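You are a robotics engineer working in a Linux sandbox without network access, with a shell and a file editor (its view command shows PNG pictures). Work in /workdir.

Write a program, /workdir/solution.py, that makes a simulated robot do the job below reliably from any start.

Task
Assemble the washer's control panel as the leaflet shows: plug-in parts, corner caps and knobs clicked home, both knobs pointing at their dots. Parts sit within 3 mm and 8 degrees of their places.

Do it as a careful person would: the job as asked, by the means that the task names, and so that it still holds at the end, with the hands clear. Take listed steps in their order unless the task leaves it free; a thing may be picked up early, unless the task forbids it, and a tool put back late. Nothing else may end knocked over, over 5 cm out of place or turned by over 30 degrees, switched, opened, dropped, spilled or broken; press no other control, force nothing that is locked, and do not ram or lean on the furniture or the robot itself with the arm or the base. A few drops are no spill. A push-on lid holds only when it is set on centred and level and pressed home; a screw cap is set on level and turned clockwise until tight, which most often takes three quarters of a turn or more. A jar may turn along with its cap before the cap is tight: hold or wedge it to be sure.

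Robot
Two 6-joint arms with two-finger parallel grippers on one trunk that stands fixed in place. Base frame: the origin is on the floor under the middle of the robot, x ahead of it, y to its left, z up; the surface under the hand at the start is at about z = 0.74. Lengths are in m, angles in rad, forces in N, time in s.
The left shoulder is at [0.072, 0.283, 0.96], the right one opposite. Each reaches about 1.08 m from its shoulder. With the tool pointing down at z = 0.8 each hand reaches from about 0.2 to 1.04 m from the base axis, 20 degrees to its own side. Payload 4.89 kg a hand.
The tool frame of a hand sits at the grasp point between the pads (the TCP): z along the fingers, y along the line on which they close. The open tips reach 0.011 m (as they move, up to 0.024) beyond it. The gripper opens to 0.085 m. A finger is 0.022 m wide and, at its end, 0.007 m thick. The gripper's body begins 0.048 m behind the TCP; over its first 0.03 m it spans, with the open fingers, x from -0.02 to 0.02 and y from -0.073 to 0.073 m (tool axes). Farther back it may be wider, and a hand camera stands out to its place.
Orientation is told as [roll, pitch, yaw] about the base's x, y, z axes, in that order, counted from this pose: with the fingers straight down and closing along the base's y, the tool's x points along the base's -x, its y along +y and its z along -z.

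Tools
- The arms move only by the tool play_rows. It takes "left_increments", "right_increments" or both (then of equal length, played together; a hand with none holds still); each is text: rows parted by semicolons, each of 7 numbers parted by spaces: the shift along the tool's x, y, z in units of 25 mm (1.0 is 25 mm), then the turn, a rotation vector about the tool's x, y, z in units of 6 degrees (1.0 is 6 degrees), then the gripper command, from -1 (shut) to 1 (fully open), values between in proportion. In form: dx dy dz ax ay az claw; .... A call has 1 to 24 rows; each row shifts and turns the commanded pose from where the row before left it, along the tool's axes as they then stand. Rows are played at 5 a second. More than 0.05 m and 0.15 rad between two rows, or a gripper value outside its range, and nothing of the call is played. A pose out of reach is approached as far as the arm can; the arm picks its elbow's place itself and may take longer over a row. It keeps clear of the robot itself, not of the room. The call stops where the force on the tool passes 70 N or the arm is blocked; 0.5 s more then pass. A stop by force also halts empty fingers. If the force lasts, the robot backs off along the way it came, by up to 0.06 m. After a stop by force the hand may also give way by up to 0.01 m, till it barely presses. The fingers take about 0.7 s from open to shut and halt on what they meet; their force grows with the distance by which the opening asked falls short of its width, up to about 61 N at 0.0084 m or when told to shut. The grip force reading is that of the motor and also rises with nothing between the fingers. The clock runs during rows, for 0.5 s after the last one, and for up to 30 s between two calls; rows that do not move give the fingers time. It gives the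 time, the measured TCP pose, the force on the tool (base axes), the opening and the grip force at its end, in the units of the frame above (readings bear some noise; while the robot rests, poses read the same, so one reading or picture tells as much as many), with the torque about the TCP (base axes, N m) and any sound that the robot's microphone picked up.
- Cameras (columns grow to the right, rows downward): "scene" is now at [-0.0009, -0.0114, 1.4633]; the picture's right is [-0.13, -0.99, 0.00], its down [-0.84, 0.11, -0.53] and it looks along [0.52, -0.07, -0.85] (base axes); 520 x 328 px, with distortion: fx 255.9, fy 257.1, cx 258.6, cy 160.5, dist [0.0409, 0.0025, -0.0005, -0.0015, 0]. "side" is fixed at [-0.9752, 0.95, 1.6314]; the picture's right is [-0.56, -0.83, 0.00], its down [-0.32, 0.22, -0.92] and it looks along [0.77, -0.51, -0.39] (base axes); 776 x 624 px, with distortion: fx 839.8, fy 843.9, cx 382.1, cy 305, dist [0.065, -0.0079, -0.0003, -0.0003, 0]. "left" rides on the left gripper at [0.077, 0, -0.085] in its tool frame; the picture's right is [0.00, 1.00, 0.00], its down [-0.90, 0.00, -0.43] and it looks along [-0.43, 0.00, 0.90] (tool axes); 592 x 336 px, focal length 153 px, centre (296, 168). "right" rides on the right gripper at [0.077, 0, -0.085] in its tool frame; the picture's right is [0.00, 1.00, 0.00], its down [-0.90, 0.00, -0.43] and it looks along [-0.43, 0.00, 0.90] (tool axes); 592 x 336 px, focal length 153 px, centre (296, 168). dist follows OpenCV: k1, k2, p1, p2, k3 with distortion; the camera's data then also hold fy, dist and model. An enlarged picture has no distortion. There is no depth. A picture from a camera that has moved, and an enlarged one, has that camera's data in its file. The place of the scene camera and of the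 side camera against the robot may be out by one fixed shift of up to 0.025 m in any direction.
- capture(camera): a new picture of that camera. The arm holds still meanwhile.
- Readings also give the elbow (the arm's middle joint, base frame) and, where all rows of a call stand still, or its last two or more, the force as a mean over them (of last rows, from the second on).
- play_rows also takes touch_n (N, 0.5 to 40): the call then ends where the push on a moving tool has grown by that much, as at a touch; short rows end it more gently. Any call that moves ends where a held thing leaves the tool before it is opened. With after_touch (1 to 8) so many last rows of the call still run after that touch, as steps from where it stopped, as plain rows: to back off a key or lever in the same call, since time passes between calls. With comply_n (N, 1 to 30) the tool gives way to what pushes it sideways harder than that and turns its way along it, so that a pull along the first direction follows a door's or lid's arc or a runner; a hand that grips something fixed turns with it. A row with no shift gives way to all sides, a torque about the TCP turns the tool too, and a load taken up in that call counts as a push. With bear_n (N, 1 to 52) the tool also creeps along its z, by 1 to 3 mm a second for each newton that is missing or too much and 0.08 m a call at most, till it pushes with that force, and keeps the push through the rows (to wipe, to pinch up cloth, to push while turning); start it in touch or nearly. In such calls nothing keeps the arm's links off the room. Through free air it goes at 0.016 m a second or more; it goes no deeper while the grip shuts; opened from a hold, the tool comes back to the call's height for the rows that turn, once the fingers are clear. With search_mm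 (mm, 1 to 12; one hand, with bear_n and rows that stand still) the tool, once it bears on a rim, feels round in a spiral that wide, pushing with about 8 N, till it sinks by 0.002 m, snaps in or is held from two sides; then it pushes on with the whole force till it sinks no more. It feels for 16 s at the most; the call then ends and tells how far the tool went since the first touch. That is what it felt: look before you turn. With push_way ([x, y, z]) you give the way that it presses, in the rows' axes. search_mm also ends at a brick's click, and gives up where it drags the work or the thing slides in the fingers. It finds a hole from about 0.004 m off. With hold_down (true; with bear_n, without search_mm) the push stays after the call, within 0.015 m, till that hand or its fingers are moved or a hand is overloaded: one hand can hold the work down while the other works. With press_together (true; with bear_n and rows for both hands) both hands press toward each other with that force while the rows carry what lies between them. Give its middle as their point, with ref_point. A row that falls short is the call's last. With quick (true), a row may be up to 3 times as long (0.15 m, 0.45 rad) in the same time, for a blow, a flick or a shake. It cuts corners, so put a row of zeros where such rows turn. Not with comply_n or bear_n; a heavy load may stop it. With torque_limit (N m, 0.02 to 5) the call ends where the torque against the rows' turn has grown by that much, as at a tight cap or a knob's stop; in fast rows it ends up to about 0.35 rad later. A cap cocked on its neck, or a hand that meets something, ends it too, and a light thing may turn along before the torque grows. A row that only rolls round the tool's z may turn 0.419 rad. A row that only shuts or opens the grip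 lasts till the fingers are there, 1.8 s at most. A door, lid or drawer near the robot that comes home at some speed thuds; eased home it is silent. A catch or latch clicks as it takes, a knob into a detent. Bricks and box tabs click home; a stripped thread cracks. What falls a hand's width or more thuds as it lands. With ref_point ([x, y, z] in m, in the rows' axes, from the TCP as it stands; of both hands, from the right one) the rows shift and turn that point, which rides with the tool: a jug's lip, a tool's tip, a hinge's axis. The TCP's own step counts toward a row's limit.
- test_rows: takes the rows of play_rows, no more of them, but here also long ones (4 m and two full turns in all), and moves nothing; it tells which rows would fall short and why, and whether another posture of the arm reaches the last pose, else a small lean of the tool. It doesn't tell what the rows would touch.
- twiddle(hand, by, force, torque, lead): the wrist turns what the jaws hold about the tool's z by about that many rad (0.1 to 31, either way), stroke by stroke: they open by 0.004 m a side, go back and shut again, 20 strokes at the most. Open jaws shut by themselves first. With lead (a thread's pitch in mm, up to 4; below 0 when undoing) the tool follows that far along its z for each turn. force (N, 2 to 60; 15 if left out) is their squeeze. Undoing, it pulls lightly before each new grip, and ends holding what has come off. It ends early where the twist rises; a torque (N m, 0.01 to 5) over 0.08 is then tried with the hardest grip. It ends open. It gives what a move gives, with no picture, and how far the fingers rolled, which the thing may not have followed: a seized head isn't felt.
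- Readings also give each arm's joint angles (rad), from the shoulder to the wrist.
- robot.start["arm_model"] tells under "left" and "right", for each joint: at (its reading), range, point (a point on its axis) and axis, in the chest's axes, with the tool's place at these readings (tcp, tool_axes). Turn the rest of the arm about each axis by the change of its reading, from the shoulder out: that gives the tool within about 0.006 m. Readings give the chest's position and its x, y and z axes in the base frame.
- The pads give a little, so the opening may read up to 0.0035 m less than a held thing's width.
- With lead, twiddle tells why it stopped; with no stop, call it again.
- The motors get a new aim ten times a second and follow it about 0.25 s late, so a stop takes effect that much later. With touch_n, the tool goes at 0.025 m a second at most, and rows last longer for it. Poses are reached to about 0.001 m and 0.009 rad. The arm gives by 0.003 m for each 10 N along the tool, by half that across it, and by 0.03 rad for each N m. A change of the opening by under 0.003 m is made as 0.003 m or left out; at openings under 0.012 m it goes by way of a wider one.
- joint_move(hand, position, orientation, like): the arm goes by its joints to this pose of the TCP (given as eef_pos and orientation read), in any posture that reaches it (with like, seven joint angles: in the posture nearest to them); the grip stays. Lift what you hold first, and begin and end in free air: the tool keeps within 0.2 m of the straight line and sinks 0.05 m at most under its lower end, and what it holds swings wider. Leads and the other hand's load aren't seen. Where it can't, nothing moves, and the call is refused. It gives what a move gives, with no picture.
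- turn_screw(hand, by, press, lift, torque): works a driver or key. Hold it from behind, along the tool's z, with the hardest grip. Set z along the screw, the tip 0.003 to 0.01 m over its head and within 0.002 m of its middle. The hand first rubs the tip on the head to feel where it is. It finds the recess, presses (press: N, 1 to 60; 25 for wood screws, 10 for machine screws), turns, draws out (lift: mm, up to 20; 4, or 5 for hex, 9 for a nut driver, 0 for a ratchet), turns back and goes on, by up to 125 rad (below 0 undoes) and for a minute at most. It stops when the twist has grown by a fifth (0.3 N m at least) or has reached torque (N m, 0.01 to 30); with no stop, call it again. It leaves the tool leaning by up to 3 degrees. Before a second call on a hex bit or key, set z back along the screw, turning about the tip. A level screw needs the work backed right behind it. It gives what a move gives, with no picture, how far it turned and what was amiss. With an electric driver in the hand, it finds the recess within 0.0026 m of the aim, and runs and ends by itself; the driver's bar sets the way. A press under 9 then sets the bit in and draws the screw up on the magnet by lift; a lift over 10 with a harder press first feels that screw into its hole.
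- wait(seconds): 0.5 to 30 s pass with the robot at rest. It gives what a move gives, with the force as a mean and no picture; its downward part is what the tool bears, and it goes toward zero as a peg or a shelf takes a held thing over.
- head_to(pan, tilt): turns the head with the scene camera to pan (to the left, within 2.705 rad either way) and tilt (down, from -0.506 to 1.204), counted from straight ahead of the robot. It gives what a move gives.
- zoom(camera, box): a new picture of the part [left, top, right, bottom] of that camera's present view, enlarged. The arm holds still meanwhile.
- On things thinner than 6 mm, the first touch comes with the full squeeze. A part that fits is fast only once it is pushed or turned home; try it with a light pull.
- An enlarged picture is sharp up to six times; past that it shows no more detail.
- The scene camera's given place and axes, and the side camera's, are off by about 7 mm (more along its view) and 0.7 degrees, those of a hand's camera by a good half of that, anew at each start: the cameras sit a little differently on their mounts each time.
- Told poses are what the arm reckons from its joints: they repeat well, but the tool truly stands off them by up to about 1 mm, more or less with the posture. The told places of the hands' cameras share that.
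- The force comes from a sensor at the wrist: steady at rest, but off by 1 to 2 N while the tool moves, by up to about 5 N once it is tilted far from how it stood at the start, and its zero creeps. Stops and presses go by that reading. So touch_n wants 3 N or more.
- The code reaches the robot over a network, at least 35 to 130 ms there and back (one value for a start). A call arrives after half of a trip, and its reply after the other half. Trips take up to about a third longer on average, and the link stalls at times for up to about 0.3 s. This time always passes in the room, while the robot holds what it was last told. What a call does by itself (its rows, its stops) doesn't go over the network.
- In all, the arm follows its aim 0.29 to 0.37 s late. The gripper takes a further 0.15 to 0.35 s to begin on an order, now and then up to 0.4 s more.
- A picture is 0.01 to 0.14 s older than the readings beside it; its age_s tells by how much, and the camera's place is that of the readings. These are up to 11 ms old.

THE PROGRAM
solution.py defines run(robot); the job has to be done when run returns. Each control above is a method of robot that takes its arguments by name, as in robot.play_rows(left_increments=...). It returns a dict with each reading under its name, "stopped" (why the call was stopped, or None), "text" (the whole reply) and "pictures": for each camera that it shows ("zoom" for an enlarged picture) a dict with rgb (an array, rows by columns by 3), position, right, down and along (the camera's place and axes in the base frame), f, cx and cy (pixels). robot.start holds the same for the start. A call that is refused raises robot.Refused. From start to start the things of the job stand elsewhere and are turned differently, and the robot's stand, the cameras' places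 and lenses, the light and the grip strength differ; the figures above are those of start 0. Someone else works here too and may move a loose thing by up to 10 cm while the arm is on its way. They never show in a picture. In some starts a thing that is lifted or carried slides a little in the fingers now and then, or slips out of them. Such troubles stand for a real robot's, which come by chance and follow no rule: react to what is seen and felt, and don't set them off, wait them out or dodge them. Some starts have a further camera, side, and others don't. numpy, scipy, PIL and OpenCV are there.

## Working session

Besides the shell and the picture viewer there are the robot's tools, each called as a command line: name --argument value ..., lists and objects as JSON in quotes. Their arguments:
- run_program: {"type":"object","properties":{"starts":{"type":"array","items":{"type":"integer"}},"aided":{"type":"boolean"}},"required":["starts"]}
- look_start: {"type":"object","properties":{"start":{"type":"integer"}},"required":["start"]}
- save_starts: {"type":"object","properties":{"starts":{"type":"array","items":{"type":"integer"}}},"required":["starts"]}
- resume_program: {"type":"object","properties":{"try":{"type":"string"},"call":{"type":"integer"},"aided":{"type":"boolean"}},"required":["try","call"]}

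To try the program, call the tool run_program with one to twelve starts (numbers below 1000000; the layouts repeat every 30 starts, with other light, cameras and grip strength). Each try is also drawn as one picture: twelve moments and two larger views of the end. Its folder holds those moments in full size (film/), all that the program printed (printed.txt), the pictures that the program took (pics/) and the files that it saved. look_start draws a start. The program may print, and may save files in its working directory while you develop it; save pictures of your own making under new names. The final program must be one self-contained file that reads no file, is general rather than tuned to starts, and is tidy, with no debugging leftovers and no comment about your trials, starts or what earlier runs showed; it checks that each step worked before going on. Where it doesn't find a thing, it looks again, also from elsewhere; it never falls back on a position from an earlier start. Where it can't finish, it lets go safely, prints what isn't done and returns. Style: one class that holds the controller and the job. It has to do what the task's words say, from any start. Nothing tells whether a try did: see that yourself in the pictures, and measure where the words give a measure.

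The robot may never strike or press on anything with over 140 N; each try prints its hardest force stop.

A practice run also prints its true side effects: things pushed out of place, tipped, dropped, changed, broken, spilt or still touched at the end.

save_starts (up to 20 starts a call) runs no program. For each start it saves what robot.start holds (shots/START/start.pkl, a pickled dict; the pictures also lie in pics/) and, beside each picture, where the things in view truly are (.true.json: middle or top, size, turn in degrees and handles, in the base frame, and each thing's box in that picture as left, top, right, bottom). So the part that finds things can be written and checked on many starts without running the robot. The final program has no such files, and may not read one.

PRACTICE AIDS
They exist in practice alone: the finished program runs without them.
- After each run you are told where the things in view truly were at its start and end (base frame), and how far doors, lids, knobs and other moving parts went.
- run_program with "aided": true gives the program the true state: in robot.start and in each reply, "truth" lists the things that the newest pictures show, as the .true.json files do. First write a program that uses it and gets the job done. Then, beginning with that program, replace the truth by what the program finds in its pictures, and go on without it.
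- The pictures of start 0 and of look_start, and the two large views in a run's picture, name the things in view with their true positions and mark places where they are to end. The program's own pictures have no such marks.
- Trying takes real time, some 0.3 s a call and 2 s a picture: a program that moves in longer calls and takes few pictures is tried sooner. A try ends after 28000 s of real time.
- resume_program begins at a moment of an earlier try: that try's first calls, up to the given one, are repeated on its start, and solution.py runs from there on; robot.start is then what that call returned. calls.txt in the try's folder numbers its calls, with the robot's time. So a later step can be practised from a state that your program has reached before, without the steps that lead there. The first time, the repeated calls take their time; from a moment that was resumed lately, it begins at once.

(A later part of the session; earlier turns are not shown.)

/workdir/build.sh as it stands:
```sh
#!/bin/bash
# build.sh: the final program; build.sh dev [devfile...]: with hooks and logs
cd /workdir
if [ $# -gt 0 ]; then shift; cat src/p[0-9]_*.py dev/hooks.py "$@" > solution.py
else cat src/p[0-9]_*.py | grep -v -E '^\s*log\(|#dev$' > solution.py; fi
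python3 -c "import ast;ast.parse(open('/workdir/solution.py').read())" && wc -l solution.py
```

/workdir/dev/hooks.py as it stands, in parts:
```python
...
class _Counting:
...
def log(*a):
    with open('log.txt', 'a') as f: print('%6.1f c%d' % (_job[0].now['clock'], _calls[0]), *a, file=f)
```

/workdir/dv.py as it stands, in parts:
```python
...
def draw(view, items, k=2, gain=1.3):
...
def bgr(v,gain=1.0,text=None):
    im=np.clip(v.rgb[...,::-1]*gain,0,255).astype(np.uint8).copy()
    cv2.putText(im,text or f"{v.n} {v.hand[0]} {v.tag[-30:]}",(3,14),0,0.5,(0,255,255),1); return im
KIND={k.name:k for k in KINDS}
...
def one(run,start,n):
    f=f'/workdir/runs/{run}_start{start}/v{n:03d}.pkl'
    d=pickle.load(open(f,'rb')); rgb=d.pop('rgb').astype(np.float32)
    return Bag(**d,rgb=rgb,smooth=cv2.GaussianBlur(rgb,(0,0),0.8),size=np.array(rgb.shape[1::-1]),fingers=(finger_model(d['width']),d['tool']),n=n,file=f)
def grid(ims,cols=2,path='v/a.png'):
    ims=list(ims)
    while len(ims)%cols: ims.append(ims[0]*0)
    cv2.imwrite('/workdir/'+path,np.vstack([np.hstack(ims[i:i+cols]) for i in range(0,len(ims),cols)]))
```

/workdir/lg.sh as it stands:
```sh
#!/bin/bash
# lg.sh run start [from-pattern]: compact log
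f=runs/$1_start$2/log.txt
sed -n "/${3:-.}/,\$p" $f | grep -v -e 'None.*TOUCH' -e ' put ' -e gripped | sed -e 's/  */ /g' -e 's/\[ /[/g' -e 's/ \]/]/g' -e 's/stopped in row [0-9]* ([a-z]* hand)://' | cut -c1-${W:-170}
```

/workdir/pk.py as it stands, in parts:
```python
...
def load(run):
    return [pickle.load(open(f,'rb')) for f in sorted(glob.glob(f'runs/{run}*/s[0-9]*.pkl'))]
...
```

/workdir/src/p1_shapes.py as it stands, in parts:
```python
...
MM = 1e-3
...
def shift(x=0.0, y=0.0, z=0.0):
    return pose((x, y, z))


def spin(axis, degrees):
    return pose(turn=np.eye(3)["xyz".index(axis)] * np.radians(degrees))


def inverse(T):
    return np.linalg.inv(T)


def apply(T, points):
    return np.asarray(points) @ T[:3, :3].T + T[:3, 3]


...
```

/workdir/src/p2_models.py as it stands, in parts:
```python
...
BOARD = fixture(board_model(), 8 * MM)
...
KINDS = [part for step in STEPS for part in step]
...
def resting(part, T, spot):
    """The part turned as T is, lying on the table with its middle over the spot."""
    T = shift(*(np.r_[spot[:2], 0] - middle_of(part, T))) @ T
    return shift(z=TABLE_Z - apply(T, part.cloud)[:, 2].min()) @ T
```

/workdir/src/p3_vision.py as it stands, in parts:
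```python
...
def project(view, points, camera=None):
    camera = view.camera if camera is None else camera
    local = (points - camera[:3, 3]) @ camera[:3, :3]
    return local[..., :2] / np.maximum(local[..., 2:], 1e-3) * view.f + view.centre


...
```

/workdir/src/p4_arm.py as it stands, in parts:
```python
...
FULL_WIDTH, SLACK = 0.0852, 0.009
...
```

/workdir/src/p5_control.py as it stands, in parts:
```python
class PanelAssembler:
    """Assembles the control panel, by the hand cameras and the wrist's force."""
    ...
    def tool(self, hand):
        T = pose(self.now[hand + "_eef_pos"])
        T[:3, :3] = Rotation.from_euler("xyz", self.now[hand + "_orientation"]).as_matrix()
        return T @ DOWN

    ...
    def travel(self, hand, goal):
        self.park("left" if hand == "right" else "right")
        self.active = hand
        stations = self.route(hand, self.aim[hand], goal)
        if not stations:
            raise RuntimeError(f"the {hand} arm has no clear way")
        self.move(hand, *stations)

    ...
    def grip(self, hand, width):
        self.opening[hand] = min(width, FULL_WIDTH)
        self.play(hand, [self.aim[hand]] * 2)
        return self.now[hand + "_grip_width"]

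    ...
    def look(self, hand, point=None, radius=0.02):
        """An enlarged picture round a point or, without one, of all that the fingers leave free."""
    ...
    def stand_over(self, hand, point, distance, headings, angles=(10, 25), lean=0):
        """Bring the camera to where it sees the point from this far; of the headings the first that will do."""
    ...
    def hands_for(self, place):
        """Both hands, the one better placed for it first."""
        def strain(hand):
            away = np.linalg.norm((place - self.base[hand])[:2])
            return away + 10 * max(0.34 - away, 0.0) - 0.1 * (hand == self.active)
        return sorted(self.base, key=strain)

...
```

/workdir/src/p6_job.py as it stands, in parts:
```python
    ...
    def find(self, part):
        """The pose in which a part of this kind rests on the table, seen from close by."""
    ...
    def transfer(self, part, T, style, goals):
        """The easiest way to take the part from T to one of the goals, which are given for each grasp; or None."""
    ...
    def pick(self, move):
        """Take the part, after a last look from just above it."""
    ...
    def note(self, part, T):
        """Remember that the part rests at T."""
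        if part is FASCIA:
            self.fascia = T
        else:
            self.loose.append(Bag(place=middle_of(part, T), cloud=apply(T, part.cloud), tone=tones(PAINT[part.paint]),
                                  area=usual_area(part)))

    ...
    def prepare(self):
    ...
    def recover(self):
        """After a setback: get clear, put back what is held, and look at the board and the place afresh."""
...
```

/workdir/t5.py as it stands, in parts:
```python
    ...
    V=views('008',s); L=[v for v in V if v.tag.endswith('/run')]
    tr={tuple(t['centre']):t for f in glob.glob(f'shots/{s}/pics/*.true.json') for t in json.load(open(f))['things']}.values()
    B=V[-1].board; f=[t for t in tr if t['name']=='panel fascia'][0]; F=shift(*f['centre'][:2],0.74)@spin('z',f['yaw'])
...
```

```bash
cd /workdir; ./lg.sh 017 21 'PLAN fuse' | tail -32 | head -28; echo; ./lg.sh 017 1 'PLAN blue' | tail -28; echo;  ./lg.sh 017 16 'PLAN fascia' | head -70
```

```text
 491.7 c312 examine fuse 115 [(0.23, [0.0, -0.0, -1.0]), (0.22, [0.0, 1.0, 0.0]), (0.16, [0.0, -1.0, 0.0]), (0.1, [0.0, 0.0, 1.0])]
 495.0 c315 examine fuse 117 [(0.27, [0.0, -0.0, -1.0]), (0.21, [-0.0, -1.0, 0.0]), (0.2, [0.0, 1.0, 0.0]), (0.18, [1.0, 0.0, 0.0])]
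 495.0 c315 TROUBLE fuse it was not found
 510.6 c323 examine display 121 [(0.52, [0.9, 0.4, 0.0]), (0.5, [-0.9, -0.4, 0.0]), (0.35, [-0.4, 0.9, 0.0]), (0.3, [0.4, -0.9, 0.0])]
 518.0 c325 mark 122 0.11 -0.006
 524.8 c328 mark 123 0.92 0.511
 524.8 c328 PLAN display left [658.6 264.9 752.] [78.9 -51.4 -51.4] -> [644.5 258.7 740.] [0. 0. -66.2] score 13.9 w 0.054
 527.2 c330 pick 124 0.98 789 [0. 0. -0.3] [0. -0.1 -0.] 0.0631
 546.8 c341 examine display 126 [(0.83, [0.0, 0.0, 1.0]), (0.31, [0.0, 0.0, -1.0]), (0.27, [0.9, 0.4, 0.0]), (0.25, [-0.4, 0.9, 0.0])]
 546.8 c341 mark 126 0.83 0.501
 546.8 c341 PLAN display left [645. 258.2 740.] [0. 0. 113.8] -> [548.3 -52.5 752.3] [0. 0. 89.5] score 11.0 w 0.024
 552.5 c343 pick 127 0.93 736 [-0.2 -0.2 0.] [0. 0. -0.] 0.0324
 557.8 c347 load 128 [0.86] 795 [0.5 -0.1 -0.] [-0. 0. 0.2]
 562.1 c350 load 129 [0.74, 0.75, 0.19] 792 [0. -0. -0.] [-0. 0. 0.]
 562.1 c351 board 130 0.63 1094 [-0.6 0.2 0.] [0. 0. 0.3]
 564.8 c354 load 131 [0.72, 0.72, 0.23] 654 [-0. 0. -0.1] [-0.1 -0.1 -0.]
 564.8 c354 board 131 0.67 592 [0.2 -0.1 0.] [0. 0. -0.]
 564.8 c354 off [0.3 -0.2 11.7] [-0.1 0.3 0.2]
 566.8 c355 push 4 [0.4 -0.1 5.8] [-0.1 0.3 0.3] [0.3, -0.4, -0.5] 0.024
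 568.3 c356 push 12 [0.3 -0.1 4.4] [-0.1 0.3 0.3] [0.0, -0.6, 0.0] 0.024
 570.4 c357 push 20 [0.5 0.1 2.2] [-0.1 0.2 0.3] [0.7, -0.7, -2.7] 0.024
 573.0 c358 ~ snap  TOUCH
 573.0 c358 push 30 [0.3 -0.1 0.1] [-0.1 0.2 0.3] [0.3, 0.1, 1.3] 0.024
 575.5 c361 board 132 0.73 896 [-0. -0.1 0.] [0. 0. 0.]
 575.5 c361 seen 132 0.92 [0.1 -0. 0.1] [0.1 0.1 0.2]
 579.5 c364 examine fuse 134 [(0.25, [-0.8, -0.6, 0.0]), (0.22, [-0.4, -0.9, 0.0]), (0.2, [-0.1, 1.0, 0.0]), (0.2, [-0.2, -1.0, 0.0])]
 583.5 c368 examine fuse 136 [(0.25, [-0.8, -0.6, 0.0]), (0.2, [-0.3, -1.0, 0.0]), (0.2, [0.7, 0.7, 0.0]), (0.19, [-0.5, 0.9, 0.0])]
 615.2 c386 examine fuse 144 [(0.25, [0.0, -0.0, -1.0]), (0.21, [0.0, 1.0, 0.0]), (0.2, [-0.0, -1.0, 0.0]), (0.11, [0.0, 0.0, 1.0])]

 262.4 c152 PLAN blue relay left [336.9 533.7 748.5] [77.6 54.4 54.4] -> [407.3 530. 740.] [0. -0. 40.1] score 14.1 w 0.02
 269.0 c155 pick 52 0.85 171 [-0.5 0. 0.3] [0. -0.1 -0.] 0.0288
 287.7 c166 examine blue relay 54 [(0.93, [0.0, 0.0, 1.0]), (0.6, [0.8, 0.6, 0.0]), (0.5, [-0.8, -0.6, 0.0]), (0.46, [0.8, 0.6, 0.0])]
 287.7 c166 mark 54 0.93 0.451
 287.7 c166 PLAN blue relay left [408. 529.8 740.] [0. 0. 40.] -> [545.7 17.8 752.3] [-0. -0. -108.5] score 4.5 w 0.017
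 291.5 c168 pick 55 0.88 250 [-0.3 -0.3 0.] [0. 0. -0.1] 0.0268
 297.8 c173 load 56 [0.6] 270 [0. -0.1 0.] [-0.3 0.5 -0.]
 304.4 c176 load 57 [0.46, 0.33, 0.23] 269 [0. 0.1 -0.2] [-0.7 -0.3 -0.6]
 304.4 c177 board 58 0.79 1274 [-0.5 -0. 0.] [0. 0. 0.]
 305.9 c179 load 59 [0.35, 0.36, 0.24] 227 [0. 0.6 0.3] [-1.1 0.4 -1.1]
 305.9 c179 board 59 0.73 405 [0.1 0.4 0.] [0. 0. 0.]
 305.9 c179 off [0.2 0.8 10.6] [0.6 0.3 1.2]
 307.3 c180 ~ None  the held thing left the tool; the commanded pose is now the measured one
 307.3 c180 TROUBLE blue relay it slipped out of the fingers
 376.8 c225 TROUBLE blue relay it was not found
 443.4 c267 TROUBLE blue relay it was not found

 703.4 c460 PLAN fascia left [362.8 143.6 740.] [0. 0. -83.5] -> [505.1 70.4 780.] [-0. -0. -90.3] score 9.6 w 0.012
 707.8 c462 pick 163 0.99 305 [-0.4 -0.3 0.] [0. 0. -0.] 0.0209
 714.4 c467 load 164 [0.86] 295 [0.1 -0.3 0.] [-0.2 -0.1 0.2]
 717.7 c469 load 165 [0.81, 0.81, 0.79] 291 [0. -0. 0.3] [0.1 0.1 -0.]
 717.7 c470 board 166 0.47 68 [5.3 11.5 0.] [0. 0. -5.6]
 721.1 c473 load 167 [0.72, 0.72, 0.72] 293 [-0. 0. -0.1] [-0.1 -0. -0.]
 721.1 c473 off [-0.3 0. 21.9] [0.3 0.3 0.3]
 723.1 c474 push 4 [-0.3 0.3 16.8] [0.6 0. 0.3] [-0.8, -0.3, 0.0] 0.0119
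 724.6 c475 push 12 [-0.3 0.2 16.7] [0.6 0.1 0.3] [-1.1, -0.2, 1.0] 0.0119
 726.5 c476 push 20 [-0.2 0.4 16.4] [0.4 0.1 0.1] [-0.7, -0.3, 0.8] 0.0119
 726.5 c477 load 168 [0.72] 297 [0.1 0.2 0.] [-1. -0.3 0.]
 726.5 c477 off [0.1 0.8 16.8] [1.5 -0.3 0.2]
 744.0 c478 search ['the left tool went since the first touch: [0.0028, 0.0011, 0.0]'] [-4.0, 0.9, 7.9] [-1.6 3.2 16.9] [1.5 -0.3 -0.5]
 746.1 c479 push 30 [-1.5 3.7 16.9] [1.5 -0.3 -0.6] [-1.3, -0.1, 0.1] 0.0119
 748.0 c480 push 40 [-1.6 3.9 17.] [1.4 -0.3 -0.5] [-2.1, 0.4, 1.1] 0.0119
 748.0 c480 TROUBLE fascia it would not go home
 764.1 c491 PLAN fascia left [363.7 142.9 740.] [0. 0. -83.8] -> [506. 68.6 780.] [-0. -0. -90.9] score 9.6 w 0.012
 768.1 c493 pick 172 0.99 305 [-0.1 -0.4 0.] [0. 0. -0.1] 0.0191
 774.7 c498 load 173 [0.87] 296 [0.3 -0.3 -0.] [-0.3 -0.1 0.3]
 778.0 c500 load 174 [0.85, 0.84, 0.85] 293 [-0. 0. 0.4] [0.1 0.2 -0.]
 778.0 c501 board 175 0.58 70 [0. 1.4 0.] [0. 0. -0.7]
 781.6 c504 load 176 [0.8, 0.8, 0.8] 290 [0. 0.1 -0.2] [-0.1 -0.1 -0.]
 781.6 c504 off [0.7 -0.1 22.5] [0.2 -0.2 -0.2]
 783.0 c506 load 177 [0.77, 0.79, 0.78] 288 [-0. 0. 0.] [0. 0. 0.]
 783.0 c506 off [-0.4 -0.4 22.7] [0.2 -0.2 -0.2]
 785.1 c507 push 4 [-0.8 0.5 16.] [0.3 0.5 -0.1] [-0.5, 0.0, -1.0] 0.0119
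 787.3 c508 push 12 [-0.1 0.3 8.4] [0.4 0.9 0.] [-0.2, -0.3, 0.5] 0.0119
 789.1 c509 push 20 [-0.1 0.2 8.3] [0.2 0.6 0.] [-0.3, -0.3, 0.5] 0.0119
 791.3 c510 push 30 [0. 0.3 8.2] [0.4 0.2 -0.1] [-0.2, 0.1, 1.6] 0.0119
 793.1 c511 push 40 [0.1 0.3 8.2] [0.5 0.1 -0.1] [-0.7, -0.4, 1.6] 0.0119
 793.1 c511 TROUBLE fascia it would not go home
 808.0 c521 PLAN fascia left [364. 143.2 740.] [0. 0. -83.9] -> [506.1 69.2 780.] [-0. -0. -91.] score 9.6 w 0.012
 812.0 c523 pick 181 0.99 300 [-0.2 0. 0.] [0. 0. -0.] 0.0191
 818.4 c528 load 182 [0.87] 292 [0.1 -0.3 0.] [-0.3 -0.2 0.2]
 822.8 c531 load 183 [0.81, 0.82, 0.81] 287 [0. -0.1 0.3] [0.2 0.1 0.1]
 822.8 c532 board 184 0.62 75 [0. 0.7 0.] [0. 0. -0.5]
 826.6 c535 load 185 [0.79, 0.78, 0.78] 286 [0. 0.1 0.] [-0.1 0.1 -0.]
 826.6 c535 off [-0.2 0.4 21.6] [0.5 -0.1 -0.]
 828.6 c536 push 4 [-0.9 0.2 16.1] [0.4 0.4 -0.1] [-0.2, 0.1, -0.2] 0.0119
 830.8 c537 push 12 [-0.3 0.8 8.5] [0.4 0.9 -0.1] [-1.0, -0.9, 1.6] 0.0119
 832.6 c538 push 20 [-0.3 0.8 8.4] [0.5 0.8 0.] [-1.2, -0.7, 2.1] 0.0119
 834.7 c539 push 30 [-0.1 0.7 8.4] [0.3 0.5 0.] [-0.4, -0.4, 0.7] 0.0119
 836.5 c540 push 40 [-0.2 0.7 8.4] [0.4 0.5 0.] [-1.5, 0.0, 1.0] 0.0119
 836.5 c540 TROUBLE fascia it would not go home
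 852.4 c551 PLAN fascia left [364.7 143.5 740.] [0. 0. -83.9] -> [505.9 69.3 780.] [-0. -0. -91.] score 9.6 w 0.012
 856.4 c553 pick 189 0.98 303 [-0.5 -0.4 0.] [0. 0. -0.1] 0.0191
 863.0 c558 load 190 [0.87] 298 [-0.1 -0.3 -0.] [-0.3 -0.2 0.2]
 866.2 c560 load 191 [0.83, 0.83, 0.83] 288 [0. -0. 0.4] [0.1 0.2 0.]
 866.2 c561 board 192 0.57 75 [0.4 1. 0.] [0. 0. -0.7]
 869.9 c564 load 193 [0.76, 0.76, 0.76] 291 [0. 0.1 -0.] [-0.1 -0. -0.]
 869.9 c564 off [-0.1 0.5 22.] [0.2 0.3 -0.1]
 872.0 c565 push 4 [-0.7 1.3 15.4] [0.2 0.5 -0.2] [-0.2, 0.0, -0.7] 0.0119
 874.0 c566 push 12 [-0.3 0.9 8.6] [0.2 1.4 -0.2] [-0.7, -0.2, 1.5] 0.0119
 875.8 c567 push 20 [-0.3 1. 8.7] [0.3 1.2 -0.1] [-0.6, -0.8, 0.9] 0.0119
 878.0 c568 push 30 [-0.3 0.9 8.6] [0.5 1. -0.1] [-0.3, -0.3, -0.1] 0.0119
 879.7 c569 push 40 [-0.1 0.9 8.5] [0.3 0.6 -0.] [-0.4, -0.3, -0.4] 0.0119
 879.7 c569 TROUBLE fascia it would not go home
 894.6 c579 PLAN fascia left [365.9 144.1 740.] [0. 0. -84.1] -> [506.1 69.3 780.] [-0. -0. -91.] score 9.6 w 0.012
 898.6 c581 pick 197 0.98 304 [-0.4 -0.5 0.] [0. 0. -0.1] 0.0191
 905.0 c586 load 198 [0.86] 293 [0.2 -0.3 0.] [-0.4 -0. 0.2]
 906.7 c587 ~ None  the held thing left the tool; the commanded pose is now the measured one
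 906.7 c587 TROUBLE fascia it slipped out of the fingers
 917.8 c595 PLAN fascia left [365.3 141.5 740.] [0. 0. -84.2] -> [506.2 69.2 780.] [-0. -0. -91.] score 9.6 w 0.012
 922.1 c597 pick 202 0.98 306 [-0.1 -0.4 0.] [0. 0. -0.1] 0.0209
 927.4 c601 load 203 [0.88] 290 [0.3 -0.3 0.] [-0.3 -0.1 0.]
 930.7 c603 load 204 [0.83, 0.82, 0.84] 286 [0. -0. 0.3] [0.1 0.1 -0.]
 930.7 c604 board 205 0.57 74 [0.1 1.3 0.] [0. 0. -0.8]
 934.3 c607 load 206 [0.77, 0.77, 0.77] 292 [-0. 0.2 -0.] [-0.1 -0. -0.1]
 934.3 c607 off [0. 0. 22.5] [-0. 0. 0.]
 936.5 c608 push 4 [-0.9 0.3 15.6] [0.2 0.6 -0.] [0.0, 0.7, -0.8] 0.0119
```

```bash
cd /workdir && nproc; for s in 16 21 1; do ls -l --time-style=full-iso runs/017_start$s/v000.pkl $(ls runs/017_start$s/v*.pkl | tail -1) runs/017_start$s/film.png | awk '{print $7,$9}'; done; ls runs/017_start1 | grep -v pkl; ./lg.sh 017 21 'PLAN fuse' | sed -n 1,30p
```

```text
2
00:00:00.000000000 runs/017_start16/film.png
02:29:53.727366661 runs/017_start16/v000.pkl
02:49:34.485635286 runs/017_start16/v209.pkl
00:00:00.000000000 runs/017_start21/film.png
02:29:54.725604609 runs/017_start21/v000.pkl
02:40:47.825310782 runs/017_start21/v170.pkl
00:00:00.000000000 runs/017_start1/film.png
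02:29:53.615352564 runs/017_start1/v000.pkl
02:36:23.861488876 runs/017_start1/v101.pkl
calls.txt
film
film.png
log.txt
motion.txt
pics
printed.txt
solution.py
 348.4 c218 PLAN fuse left [472.2 217.9 745.5] [79.6 -50. -50.] -> [482.3 193.1 740.] [0. 0. -64.3] score 14.5 w 0.022
 350.8 c220 pick 77 0.96 254 [0.3 0. -0.7] [0. -0. -0.] 0.0312
 369.8 c231 examine fuse 79 [(0.99, [0.0, 0.0, 1.0]), (0.91, [0.4, -0.9, 0.0]), (0.74, [0.0, 0.0, -1.0]), (0.71, [-0.4, 0.9, 0.0])]
 369.8 c231 mark 79 0.99 0.573
 369.8 c231 PLAN fuse left [481.7 193.5 740.] [0. 0. 116.] -> [515.9 -130.5 752.3] [0. 0. 89.7] score 6.8 w 0.022
 373.3 c233 pick 80 0.95 242 [-0.2 -0.3 0.] [0. 0. -0.1] 0.0295
 378.4 c237 load 81 [0.87] 305 [0.4 -0.2 0.] [0.1 0.4 0.]
 381.6 c239 load 82 [0.78, 0.48, 0.15] 307 [0. 0. -0.] [-0. 0.1 -0.]
 381.6 c240 board 83 0.8 1730 [-0.2 -0. 0.] [0. 0. 0.]
 383.4 c241 ~ None  the held thing left the tool; the commanded pose is now the measured one
 383.4 c241 TROUBLE fuse it slipped out of the fingers
 402.2 c253 examine fuse 87 [(0.22, [-0.8, -0.6, 0.0]), (0.21, [0.0, -0.0, -1.0]), (0.2, [-0.2, -1.0, 0.0]), (0.2, [0.7, 0.8, 0.0])]
 405.2 c256 examine fuse 89 [(0.21, [-0.8, -0.6, 0.0]), (0.21, [-0.2, -1.0, 0.0]), (0.2, [0.7, 0.8, 0.0]), (0.19, [0.0, -0.0, -1.0])]
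 442.3 c280 examine fuse 100 [(0.26, [0.0, -0.0, -1.0]), (0.21, [-0.0, -0.0, -1.0]), (0.21, [-0.0, -1.0, 0.0]), (0.2, [0.0, 1.0, 0.0])]
 491.7 c312 examine fuse 115 [(0.23, [0.0, -0.0, -1.0]), (0.22, [0.0, 1.0, 0.0]), (0.16, [0.0, -1.0, 0.0]), (0.1, [0.0, 0.0, 1.0])]
 495.0 c315 examine fuse 117 [(0.27, [0.0, -0.0, -1.0]), (0.21, [-0.0, -1.0, 0.0]), (0.2, [0.0, 1.0, 0.0]), (0.18, [1.0, 0.0, 0.0])]
 495.0 c315 TROUBLE fuse it was not found
 510.6 c323 examine display 121 [(0.52, [0.9, 0.4, 0.0]), (0.5, [-0.9, -0.4, 0.0]), (0.35, [-0.4, 0.9, 0.0]), (0.3, [0.4, -0.9, 0.0])]
 518.0 c325 mark 122 0.11 -0.006
 524.8 c328 mark 123 0.92 0.511
 524.8 c328 PLAN display left [658.6 264.9 752.] [78.9 -51.4 -51.4] -> [644.5 258.7 740.] [0. 0. -66.2] score 13.9 w 0.054
 527.2 c330 pick 124 0.98 789 [0. 0. -0.3] [0. -0.1 -0.] 0.0631
 546.8 c341 examine display 126 [(0.83, [0.0, 0.0, 1.0]), (0.31, [0.0, 0.0, -1.0]), (0.27, [0.9, 0.4, 0.0]), (0.25, [-0.4, 0.9, 0.0])]
 546.8 c341 mark 126 0.83 0.501
 546.8 c341 PLAN display left [645. 258.2 740.] [0. 0. 113.8] -> [548.3 -52.5 752.3] [0. 0. 89.5] score 11.0 w 0.024
 552.5 c343 pick 127 0.93 736 [-0.2 -0.2 0.] [0. 0. -0.] 0.0324
 557.8 c347 load 128 [0.86] 795 [0.5 -0.1 -0.] [-0. 0. 0.2]
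 562.1 c350 load 129 [0.74, 0.75, 0.19] 792 [0. -0. -0.] [-0. 0. 0.]
 562.1 c351 board 130 0.63 1094 [-0.6 0.2 0.] [0. 0. 0.3]
 564.8 c354 load 131 [0.72, 0.72, 0.23] 654 [-0. 0. -0.1] [-0.1 -0.1 -0.]
```

```bash
cd /workdir && cat > t10.py <<'E'
from dv import *
ims=[]
for run,st,n in (('017',16,165),('017',16,166),('017',16,175),('017',16,177),('017',1,59),('017',1,60)):
    v=one(run,st,n); print(v.tag)
    others=[(KIND[k].model,v.board@s) for k,s in v.seated]+([(KIND[v.load[0]].model,v.tool@v.load[1])] if v.load else [])
    ims.append(draw(v,[(BOARD.model,v.board,others)],k=1) if n in (166,175,59) else bgr(v,1.3))
grid(ims)
E
python3 t10.py
```

```text
do_step/advance/insert
do_step/advance/insert
do_step/advance/insert
insert/press_home/sight_both
insert/press_home/sight_both
do_step/recover/find_board
```

View /workdir/v/a.png

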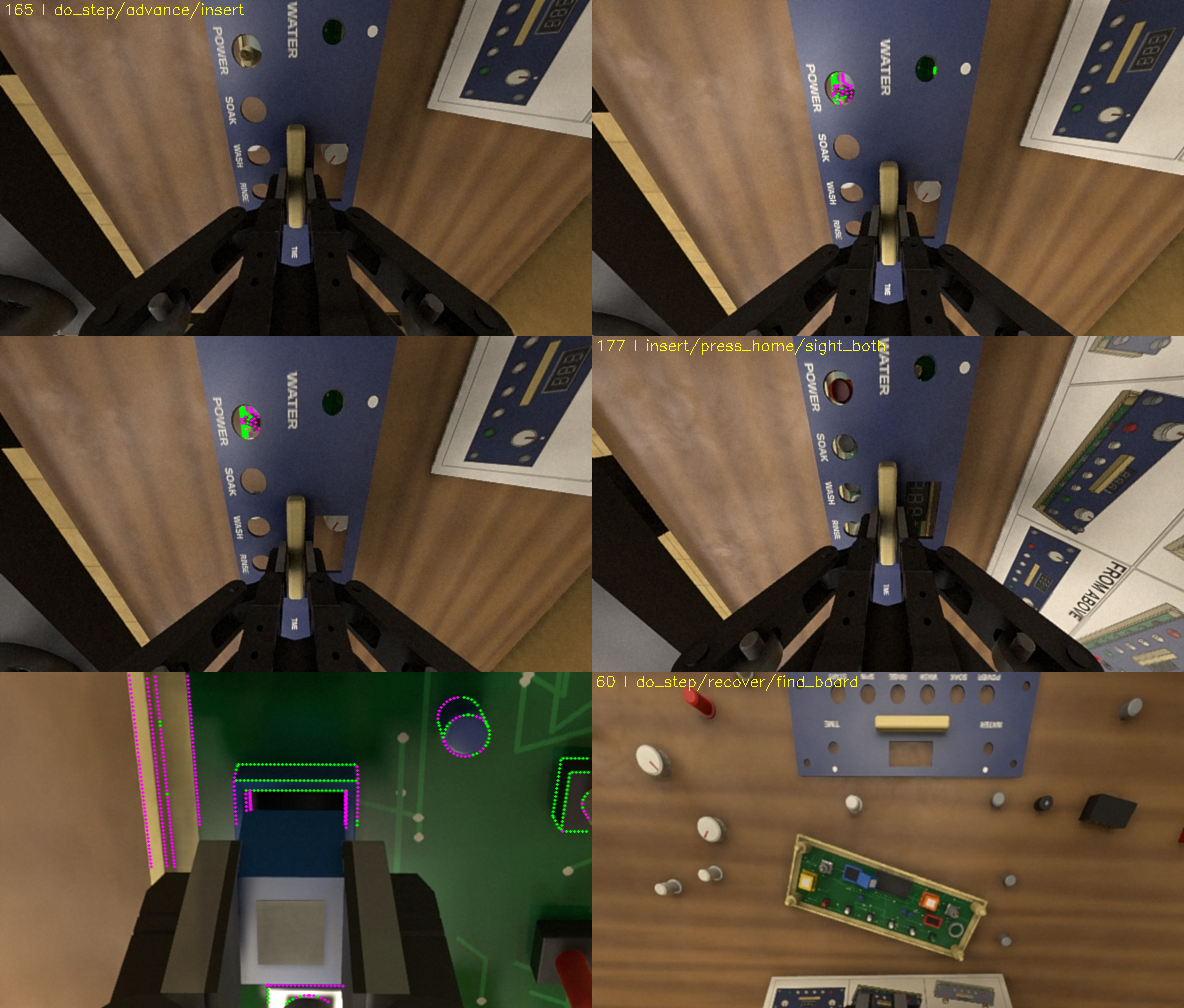

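```bash
cd /workdir && grep -h -B3 -A4 'left the tool' runs/017_start16/log.txt | sed -e 's/  */ /g' | cut -c1-160 | head -30; cat > t10.py <<'E'
from dv import *
ims=[]
for run,st,n,p in (('017',21,83,(0.516,-0.134,0.768)),('017',21,84,(0.516,-0.134,0.768)),('017',21,85,(0.516,-0.134,0.768)),('017',1,60,(0.554,0.04,0.766)),('017',1,61,(0.554,0.04,0.766)),('017',21,130,(0.516,-0.134,0.768))):
    v=one(run,st,n); print(v.tag)
    c=project(v,np.array(p)); r=0.04*v.f/np.linalg.norm(v.camera[:3,3]-p)
    M=np.array([[200/r,0,200-c[0]*200/r],[0,200/r,200-c[1]*200/r]])
    ims.append(cv2.warpAffine(bgr(v,1.3),M,(400,400),flags=cv2.INTER_CUBIC))
grid(ims,3)
E
python3 t10.py; grep -n 'left the tool' -B1 -A1 runs/017_start1/calls.txt | cut -c1-400
```

```text
 553.5 c342 pick 115 0.9 239 [-0.3 -0.1 0. ] [0. 0. 0.] 0.0252
 558.9 c345 gripped 0.0157 46.1 [-0.5, -0.1, 0.0]
 558.9 c346 load 116 [0.7] 241 [ 0. -0.3 -0. ] [ 0.1 0. -0. ]
 560.6 c347 ~ None stopped in row 5 (left hand): the held thing left the tool; the commanded pose is now the measured one
 560.6 c347 TROUBLE white button it slipped out of the fingers
 577.1 c358 examine white button 120 [(0.84, [0.0, 0.0, 1.0]), (0.24, [0.0, -0.0, -1.0]), (0.17, [0.9, -0.3, 0.0]), (0.17, [0.9, 0.4, 0.0])]
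 577.1 c358 PLAN white button right [ 417.6 -204.2 740. ] [0. 0. 0.] -> [474.7 15.7 758. ] [ 0. 0. -1.] score 12.4 w 0.016
 579.6 c360 pick 121 0.94 247 [-0.1 0.3 0. ] [0. 0. 0.] 0.0235
--
 898.6 c581 pick 197 0.98 304 [-0.4 -0.5 0. ] [ 0. 0. -0.1] 0.0191
 905.0 c585 gripped 0.0119 45.5 [-0.4, 0.0, 0.0]
 905.0 c586 load 198 [0.86] 293 [ 0.2 -0.3 0. ] [-0.4 -0. 0.2]
 906.7 c587 ~ None stopped in row 5 (left hand): the held thing left the tool; the commanded pose is now the measured one
 906.7 c587 TROUBLE fascia it slipped out of the fingers
 917.8 c595 PLAN fascia left [365.3 141.5 740. ] [ 0. 0. -84.2] -> [506.2 69.2 780. ] [ -0. -0. -91.] score 9.6 w 0.012
 922.1 c597 pick 202 0.98 306 [-0.1 -0.4 0. ] [ 0. 0. -0.1] 0.0209
 927.4 c600 gripped 0.0119 45.4 [-0.2, -0.1, -0.1]
do_step/advance/insert
do_step/recover/find_board
do_step/recover/scan
do_step/recover/find_board
do_step/recover/scan
do_step/advance/insert
```

View /workdir/v/a.png

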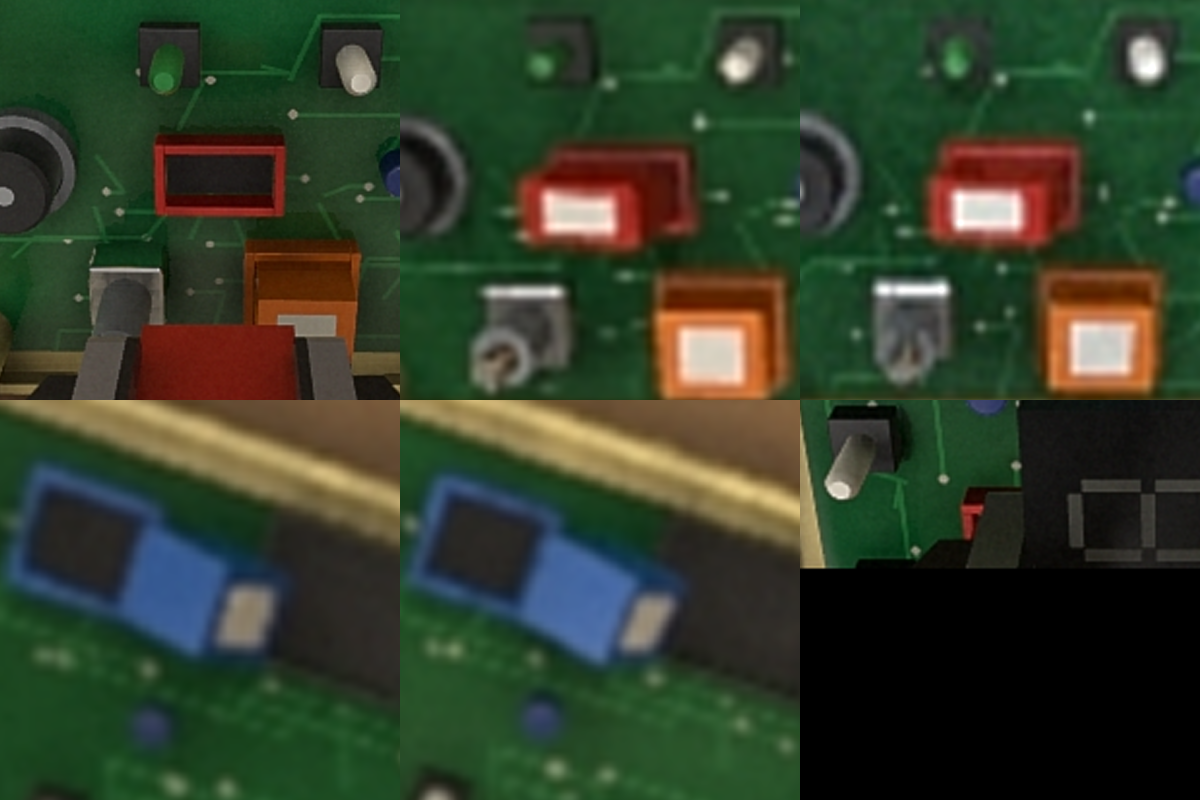

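```bash
cd /workdir
cat > dev/r4.py <<'E'
import random
def run(robot):
    job = PanelAssembler(robot)
    truth = [None]
    zoom = robot.zoom
    class Spy(_Counting):
        def __getattr__(self, name):
            f = _Counting.__getattr__(self, name)
            if name != 'zoom': return f
            def call(**k):
                r = f(**k); truth[0] = r.get('truth'); return r
            return call
    job.robot = Spy(robot)
    job.prepare()
    rng = np.random.default_rng(int(job.board[0, 3] * 1e4))
    K = {k.name: k for k in KINDS}
    names = ['green button', 'buzzer', 'blue relay', 'white button', 'fuse', 'corner cap', 'display', 'knob', 'yellow relay']
    alias = {'green button': 'start button', 'buzzer': 'round buzzer', 'blue relay': 'motor relay', 'white button': 'programme button', 'fuse': 'fuse carrier',
             'corner cap': 'corner cap', 'display': 'display module', 'knob': 'knob', 'yellow relay': 'valve relay'}
    hand = job.hands_for(job.board[:3, 3])[0]
    def portray():
        out = []
        for offset in ((0, -0.11, 0), (0.09, 0, 0), (0, 0.11, 0)):
            if job.stand_over(hand, job.board[:3, 3] + offset, 0.25, (0, -30, 30), (12, 24, 33)):
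                out.append(job.look(hand, job.board[:3, 3], 0.11).n)
        return out
    before, records = portray(), []
    slots = list(rng.permutation(np.linspace(-125, 125, len(names))))
    for name, x in zip(names, slots):
        part = K[name]
        try:
            T = job.find(part)
            at = apply(job.board, np.array([x, rng.uniform(-30, 30), 0]) * MM)
            goals = [(shift(z=0.062 + rng.uniform(0, 0.015)) @ resting(part, spin('z', a) @ T, at), rng.uniform(0, 0.002)) for a in range(0, 360, 30)]
            move = job.transfer(part, T, 'plumb', lambda g: goals)
            if not move: job.note(part, T); continue
            job.pick(move)
            job.travel(move.hand, move.goal @ inverse(move.held))
            job.load = None; job.grip(move.hand, FULL_WIDTH); robot.wait(seconds=1.0)
            after = portray()
            things = [t for t in truth[0] if alias[name] in t['name']]
            log(name, things)
            if not things: before = after; continue
            p = min((np.array(t.get('middle') or t['top']) for t in things), key=lambda p: np.linalg.norm(p - at))
            close = []
            for heading in (-110, 0, 110):
                if job.stand_over(hand, p, 0.2, heading + np.array([0, 20, -20]), (28,)):
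                    close.append(job.look(hand, p, 0.02 + part.radius).n)
            records.append(dict(name=name, before=before, after=after, close=close, middle=p, things=things))
            pickle.dump(records, open('records.pkl', 'wb'))
            before = after
        except RuntimeError as e:
            log('TROUBLE', name, e); job.recover()
E
./build.sh dev dev/r4.py; python3 -c "
import json,glob
f=sorted(glob.glob('/workdir/shots/0/**/*.true.json',recursive=True))[0]; print(f, open(f).read()[:600])"
```

```text
1418 solution.py
/workdir/shots/0/pics/000_left.true.json {"time_s": 0.0, "things": [{"name": "control board", "centre": [0.504, -0.045, 0.768], "size": [0.3, 0.104, 0.057], "yaw": -91.0, "tilt": 0, "foot_top_z": [0.74, 0.797], "box": [55, 99, 214, 145]}, {"name": "power button", "centre": [0.594, -0.268, 0.756], "size": [0.021, 0.021, 0.033], "yaw": -103.0, "tilt": 0, "foot_top_z": [0.74, 0.773], "box": [67, 152, 89, 163]}, {"name": "programme button", "centre": [0.602, 0.034, 0.756], "size": [0.021, 0.021, 0.033], "yaw": -78.0, "tilt": 0, "foot_top_z": [0.74, 0.773], "box": [184, 155, 198, 166]}, {"name": "programme button", "centre": [0.578, -0.37
```

```bash
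cd /workdir && python3 - <<'E'
p='dev/r4.py'; s=open(p).read()
s=s.replace("things = [t for t in truth[0] if alias[name] in t['name']]","things = [t for t in (truth[0]['things'] if isinstance(truth[0], dict) else truth[0]) if alias[name] in t['name']]")
s=s.replace("t.get('middle') or t['top']","t['centre']")
open(p,'w').write(s)
E
./build.sh dev dev/r4.py; python3 - <<'E'
import json,glob
import numpy as np
xs=[]
for f in glob.glob('/workdir/shots/*/pics/*.true.json'):
    for t in json.load(open(f))['things']:
        p=t.get('centre')
        if p: xs.append((p[0],p[1],t['name'],f.split('/')[3]))
xs=sorted(set(xs))
print(xs[:5]); print(xs[-5:]); print(sorted(xs,key=lambda t:t[1])[:3],sorted(xs,key=lambda t:t[1])[-3:]); print(set(x[2] for x in xs))
E
```

```text
1418 solution.py
[(0.236, -0.052, 'start button', '5'), (0.242, 0.144, 'valve relay', '27'), (0.243, -0.154, 'programme button', '13'), (0.247, 0.264, 'fuse carrier', '16'), (0.256, 0.255, 'corner cap', '13')]
[(0.863, 0.187, 'fuse carrier', '23'), (0.893, 0.385, 'pump relay', '23'), (0.921, -0.146, 'power button', '23'), (0.946, 0.012, 'valve relay', '23'), (0.969, 0.131, 'round buzzer', '23')]
[(0.595, -0.521, 'start button', '7'), (0.419, -0.512, 'start button', '25'), (0.488, -0.507, 'programme button', '10')] [(0.348, 0.53, 'motor relay', '1'), (0.551, 0.536, 'motor relay', '20'), (0.433, 0.537, 'display module', '14')]
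{'display module', 'start button', 'round buzzer', 'corner cap', 'control board', 'programme button', 'pump relay', 'panel fascia', 'valve relay', 'motor relay', 'power button', 'fuse carrier'}
```

run_program --starts '[2,3,4,5]' --aided true

```text
start 2: the program ran to its end; ended at 570 s after 302 calls; force stops 0; side effects: none; picture: runs/018_start2/film.png
truly, at the start (base frame, m): control board middle [0.477, -0.133, 0.768], turned -77.0 degrees; power button middle [0.261, -0.358, 0.756], turned 114.0 degrees; programme button middle [0.357, -0.376, 0.756], turned -159.0 degrees; programme button middle [0.611, -0.149, 0.756], turned 107.0 degrees; programme button middle [0.544, -0.406, 0.756], turned 113.0 degrees; programme button middle [0.404, -0.337, 0.756], turned -127.0 degrees; start button middle [0.681, -0.389, 0.756], turned -2.0 degrees; panel fascia middle [0.301, -0.111, 0.75], turned -88.0 degrees; motor relay middle [0.627, -0.06, 0.748], turned -32.0 degrees; pump relay middle [0.288, 0.222, 0.748], turned -179.0 degrees; valve relay middle [0.58, 0.095, 0.748], turned 12.0 degrees; fuse carrier middle [0.373, 0.276, 0.745], turned 26.0 degrees; display module middle [0.513, 0.133, 0.752], turned 95.0 degrees; round buzzer middle [0.652, 0.202, 0.749], turned -12.0 degrees; corner cap middle [0.463, 0.111, 0.748], turned -116.0 degrees; corner cap middle [0.337, 0.15, 0.748], turned 89.0 degrees
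truly, at the end (base frame, m): control board middle [0.477, -0.133, 0.768], turned -77.0 degrees; power button middle [0.261, -0.358, 0.756], turned 114.0 degrees; programme button middle [0.357, -0.376, 0.756], turned -159.0 degrees; programme button middle [0.473, -0.185, 0.761], turned -118.0 degrees; programme button middle [0.544, -0.406, 0.756], turned 113.0 degrees; programme button middle [0.404, -0.337, 0.756], turned -127.0 degrees; start button middle [0.442, -0.072, 0.761], turned 78.0 degrees; panel fascia middle [0.301, -0.111, 0.75], turned -88.0 degrees; motor relay middle [0.495, -0.167, 0.764], turned 62.0 degrees; pump relay middle [0.288, 0.222, 0.748], turned -179.0 degrees; valve relay middle [0.468, -0.002, 0.76], turned -176.0 degrees; fuse carrier middle [0.493, -0.232, 0.762], turned 9.0 degrees; display module middle [0.467, -0.058, 0.778], turned -35.0 degrees; round buzzer middle [0.488, -0.274, 0.763], turned 6.0 degrees; corner cap middle [0.463, 0.111, 0.748], turned -116.0 degrees; corner cap middle [0.337, 0.15, 0.748], turned 89.0 degrees

start 3: the program ran to its end; ended at 642 s after 321 calls; force stops 0; side effects: none; picture: runs/018_start3/film.png
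truly, at the start (base frame, m): control board middle [0.57, 0.0, 0.768], turned -90.0 degrees; power button middle [0.678, -0.199, 0.756], turned -84.0 degrees; programme button middle [0.435, -0.263, 0.756], turned -154.0 degrees; programme button middle [0.656, -0.077, 0.756], turned -91.0 degrees; programme button middle [0.59, -0.386, 0.756], turned -175.0 degrees; programme button middle [0.412, -0.2, 0.756], turned -74.0 degrees; start button middle [0.536, -0.42, 0.756], turned 147.0 degrees; panel fascia middle [0.424, 0.029, 0.75], turned -97.0 degrees; motor relay middle [0.743, 0.348, 0.748], turned -4.0 degrees; pump relay middle [0.676, -0.036, 0.748], turned -87.0 degrees; valve relay middle [0.574, 0.389, 0.748], turned -129.0 degrees; fuse carrier middle [0.528, 0.321, 0.745], turned -13.0 degrees; display module middle [0.56, 0.248, 0.752], turned 20.0 degrees; round buzzer middle [0.54, 0.178, 0.749], turned 93.0 degrees; corner cap middle [0.651, 0.169, 0.748], turned -117.0 degrees; corner cap middle [0.397, 0.243, 0.748], turned -123.0 degrees
truly, at the end (base frame, m): control board middle [0.57, 0.0, 0.768], turned -90.0 degrees; power button middle [0.678, -0.199, 0.756], turned -84.0 degrees; programme button middle [0.435, -0.263, 0.756], turned -154.0 degrees; programme button middle [0.564, -0.102, 0.761], turned 91.0 degrees; programme button middle [0.59, -0.386, 0.756], turned -175.0 degrees; programme button middle [0.412, -0.2, 0.756], turned -74.0 degrees; start button middle [0.572, 0.0, 0.761], turned -14.0 degrees; panel fascia middle [0.424, 0.029, 0.75], turned -97.0 degrees; motor relay middle [0.583, -0.135, 0.763], turned 48.0 degrees; pump relay middle [0.676, -0.036, 0.748], turned -87.0 degrees; valve relay middle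 [0.607, -0.083, 0.765], turned -35.0 degrees; fuse carrier middle [0.56, 0.055, 0.757], turned 110.0 degrees; display module middle [0.587, 0.06, 0.773], turned -111.0 degrees; round buzzer middle [0.495, -0.027, 0.749], turned -39.0 degrees; corner cap middle [0.49, -0.046, 0.748], turned -31.0 degrees; corner cap middle [0.397, 0.243, 0.748], turned -123.0 degrees

start 4: the program ran to its end; ended at 504 s after 265 calls; force stops 0; side effects: none; picture: runs/018_start4/film.png
truly, at the start (base frame, m): control board middle [0.456, -0.079, 0.768], turned -94.0 degrees; power button middle [0.431, -0.355, 0.756], turned 175.0 degrees; programme button middle [0.689, -0.326, 0.756], turned -103.0 degrees; programme button middle [0.642, -0.303, 0.756], turned -19.0 degrees; programme button middle [0.498, -0.27, 0.756], turned -59.0 degrees; programme button middle [0.296, -0.331, 0.756], turned -177.0 degrees; start button middle [0.432, -0.442, 0.756], turned -49.0 degrees; panel fascia middle [0.289, -0.135, 0.75], turned -82.0 degrees; motor relay middle [0.519, 0.187, 0.748], turned -48.0 degrees; pump relay middle [0.578, 0.092, 0.748], turned 120.0 degrees; valve relay middle [0.519, 0.105, 0.748], turned 23.0 degrees; fuse carrier middle [0.603, -0.012, 0.745], turned -82.0 degrees; display module middle [0.665, 0.286, 0.752], turned 23.0 degrees; round buzzer middle [0.266, 0.281, 0.749], turned 134.0 degrees; corner cap middle [0.363, 0.054, 0.748], turned 120.0 degrees; corner cap middle [0.371, 0.184, 0.748], turned 71.0 degrees
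truly, at the end (base frame, m): control board middle [0.456, -0.079, 0.768], turned -94.0 degrees; power button middle [0.431, -0.355, 0.756], turned 175.0 degrees; programme button middle [0.689, -0.326, 0.756], turned -103.0 degrees; programme button middle [0.642, -0.303, 0.756], turned -19.0 degrees; programme button middle [0.433, -0.079, 0.768], turned -10.0 degrees; programme button middle [0.296, -0.331, 0.756], turned -177.0 degrees; start button middle [0.447, -0.136, 0.761], turned 85.0 degrees; panel fascia middle [0.289, -0.135, 0.75], turned -82.0 degrees; motor relay middle [0.462, 0.011, 0.76], turned -154.0 degrees; pump relay middle [0.578, 0.092, 0.748], turned 120.0 degrees; valve relay middle [0.448, -0.065, 0.762], turned -129.0 degrees; fuse carrier middle [0.483, -0.004, 0.764], turned -48.0 degrees; display module middle [0.479, 0.132, 0.752], turned -111.0 degrees; round buzzer middle [0.266, 0.281, 0.749], turned 134.0 degrees; corner cap middle [0.363, 0.054, 0.748], turned 120.0 degrees; corner cap middle [0.371, 0.184, 0.748], turned 71.0 degrees

start 5: the program ran to its end; ended at 556 s after 290 calls; force stops 0; side effects: none; picture: runs/018_start5/film.png
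truly, at the start (base frame, m): control board middle [0.485, 0.028, 0.768], turned -87.0 degrees; power button middle [0.599, -0.306, 0.756], turned 117.0 degrees; programme button middle [0.451, -0.352, 0.756], turned -135.0 degrees; programme button middle [0.53, -0.276, 0.756], turned 72.0 degrees; programme button middle [0.595, -0.124, 0.756], turned -9.0 degrees; programme button middle [0.583, -0.262, 0.756], turned 50.0 degrees; start button middle [0.236, -0.052, 0.756], turned -46.0 degrees; panel fascia middle [0.32, 0.0, 0.75], turned -90.0 degrees; motor relay middle [0.51, 0.482, 0.748], turned 51.0 degrees; pump relay middle [0.485, 0.227, 0.748], turned 67.0 degrees; valve relay middle [0.59, 0.387, 0.748], turned -82.0 degrees; fuse carrier middle [0.617, 0.335, 0.745], turned 110.0 degrees; display module middle [0.422, 0.408, 0.752], turned 89.0 degrees; round buzzer middle [0.652, 0.395, 0.749], turned -160.0 degrees; corner cap middle [0.411, 0.211, 0.748], turned -21.0 degrees; corner cap middle [0.502, 0.296, 0.748], turned 72.0 degrees
truly, at the end (base frame, m): control board middle [0.485, 0.028, 0.768], turned -87.0 degrees; power button middle [0.599, -0.306, 0.756], turned 117.0 degrees; programme button middle [0.451, -0.352, 0.756], turned -135.0 degrees; programme button middle [0.459, -0.085, 0.761], turned 122.0 degrees; programme button middle [0.595, -0.124, 0.756], turned -9.0 degrees; programme button middle [0.583, -0.262, 0.756], turned 50.0 degrees; start button middle [0.474, -0.022, 0.761], turned -150.0 degrees; panel fascia middle [0.32, 0.0, 0.75], turned -90.0 degrees; motor relay middle [0.515, 0.02, 0.762], turned -53.0 degrees; pump relay middle [0.485, 0.227, 0.748], turned 67.0 degrees; valve relay middle [0.471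, -0.056, 0.767], turned -147.0 degrees; fuse carrier middle [0.516, 0.11, 0.763], turned 61.0 degrees; display module middle [0.483, 0.155, 0.781], turned -49.0 degrees; round buzzer middle [0.511, -0.106, 0.761], turned 160.0 degrees; corner cap middle [0.411, 0.211, 0.748], turned -21.0 degrees; corner cap middle [0.502, 0.296, 0.748], turned 72.0 degrees
```

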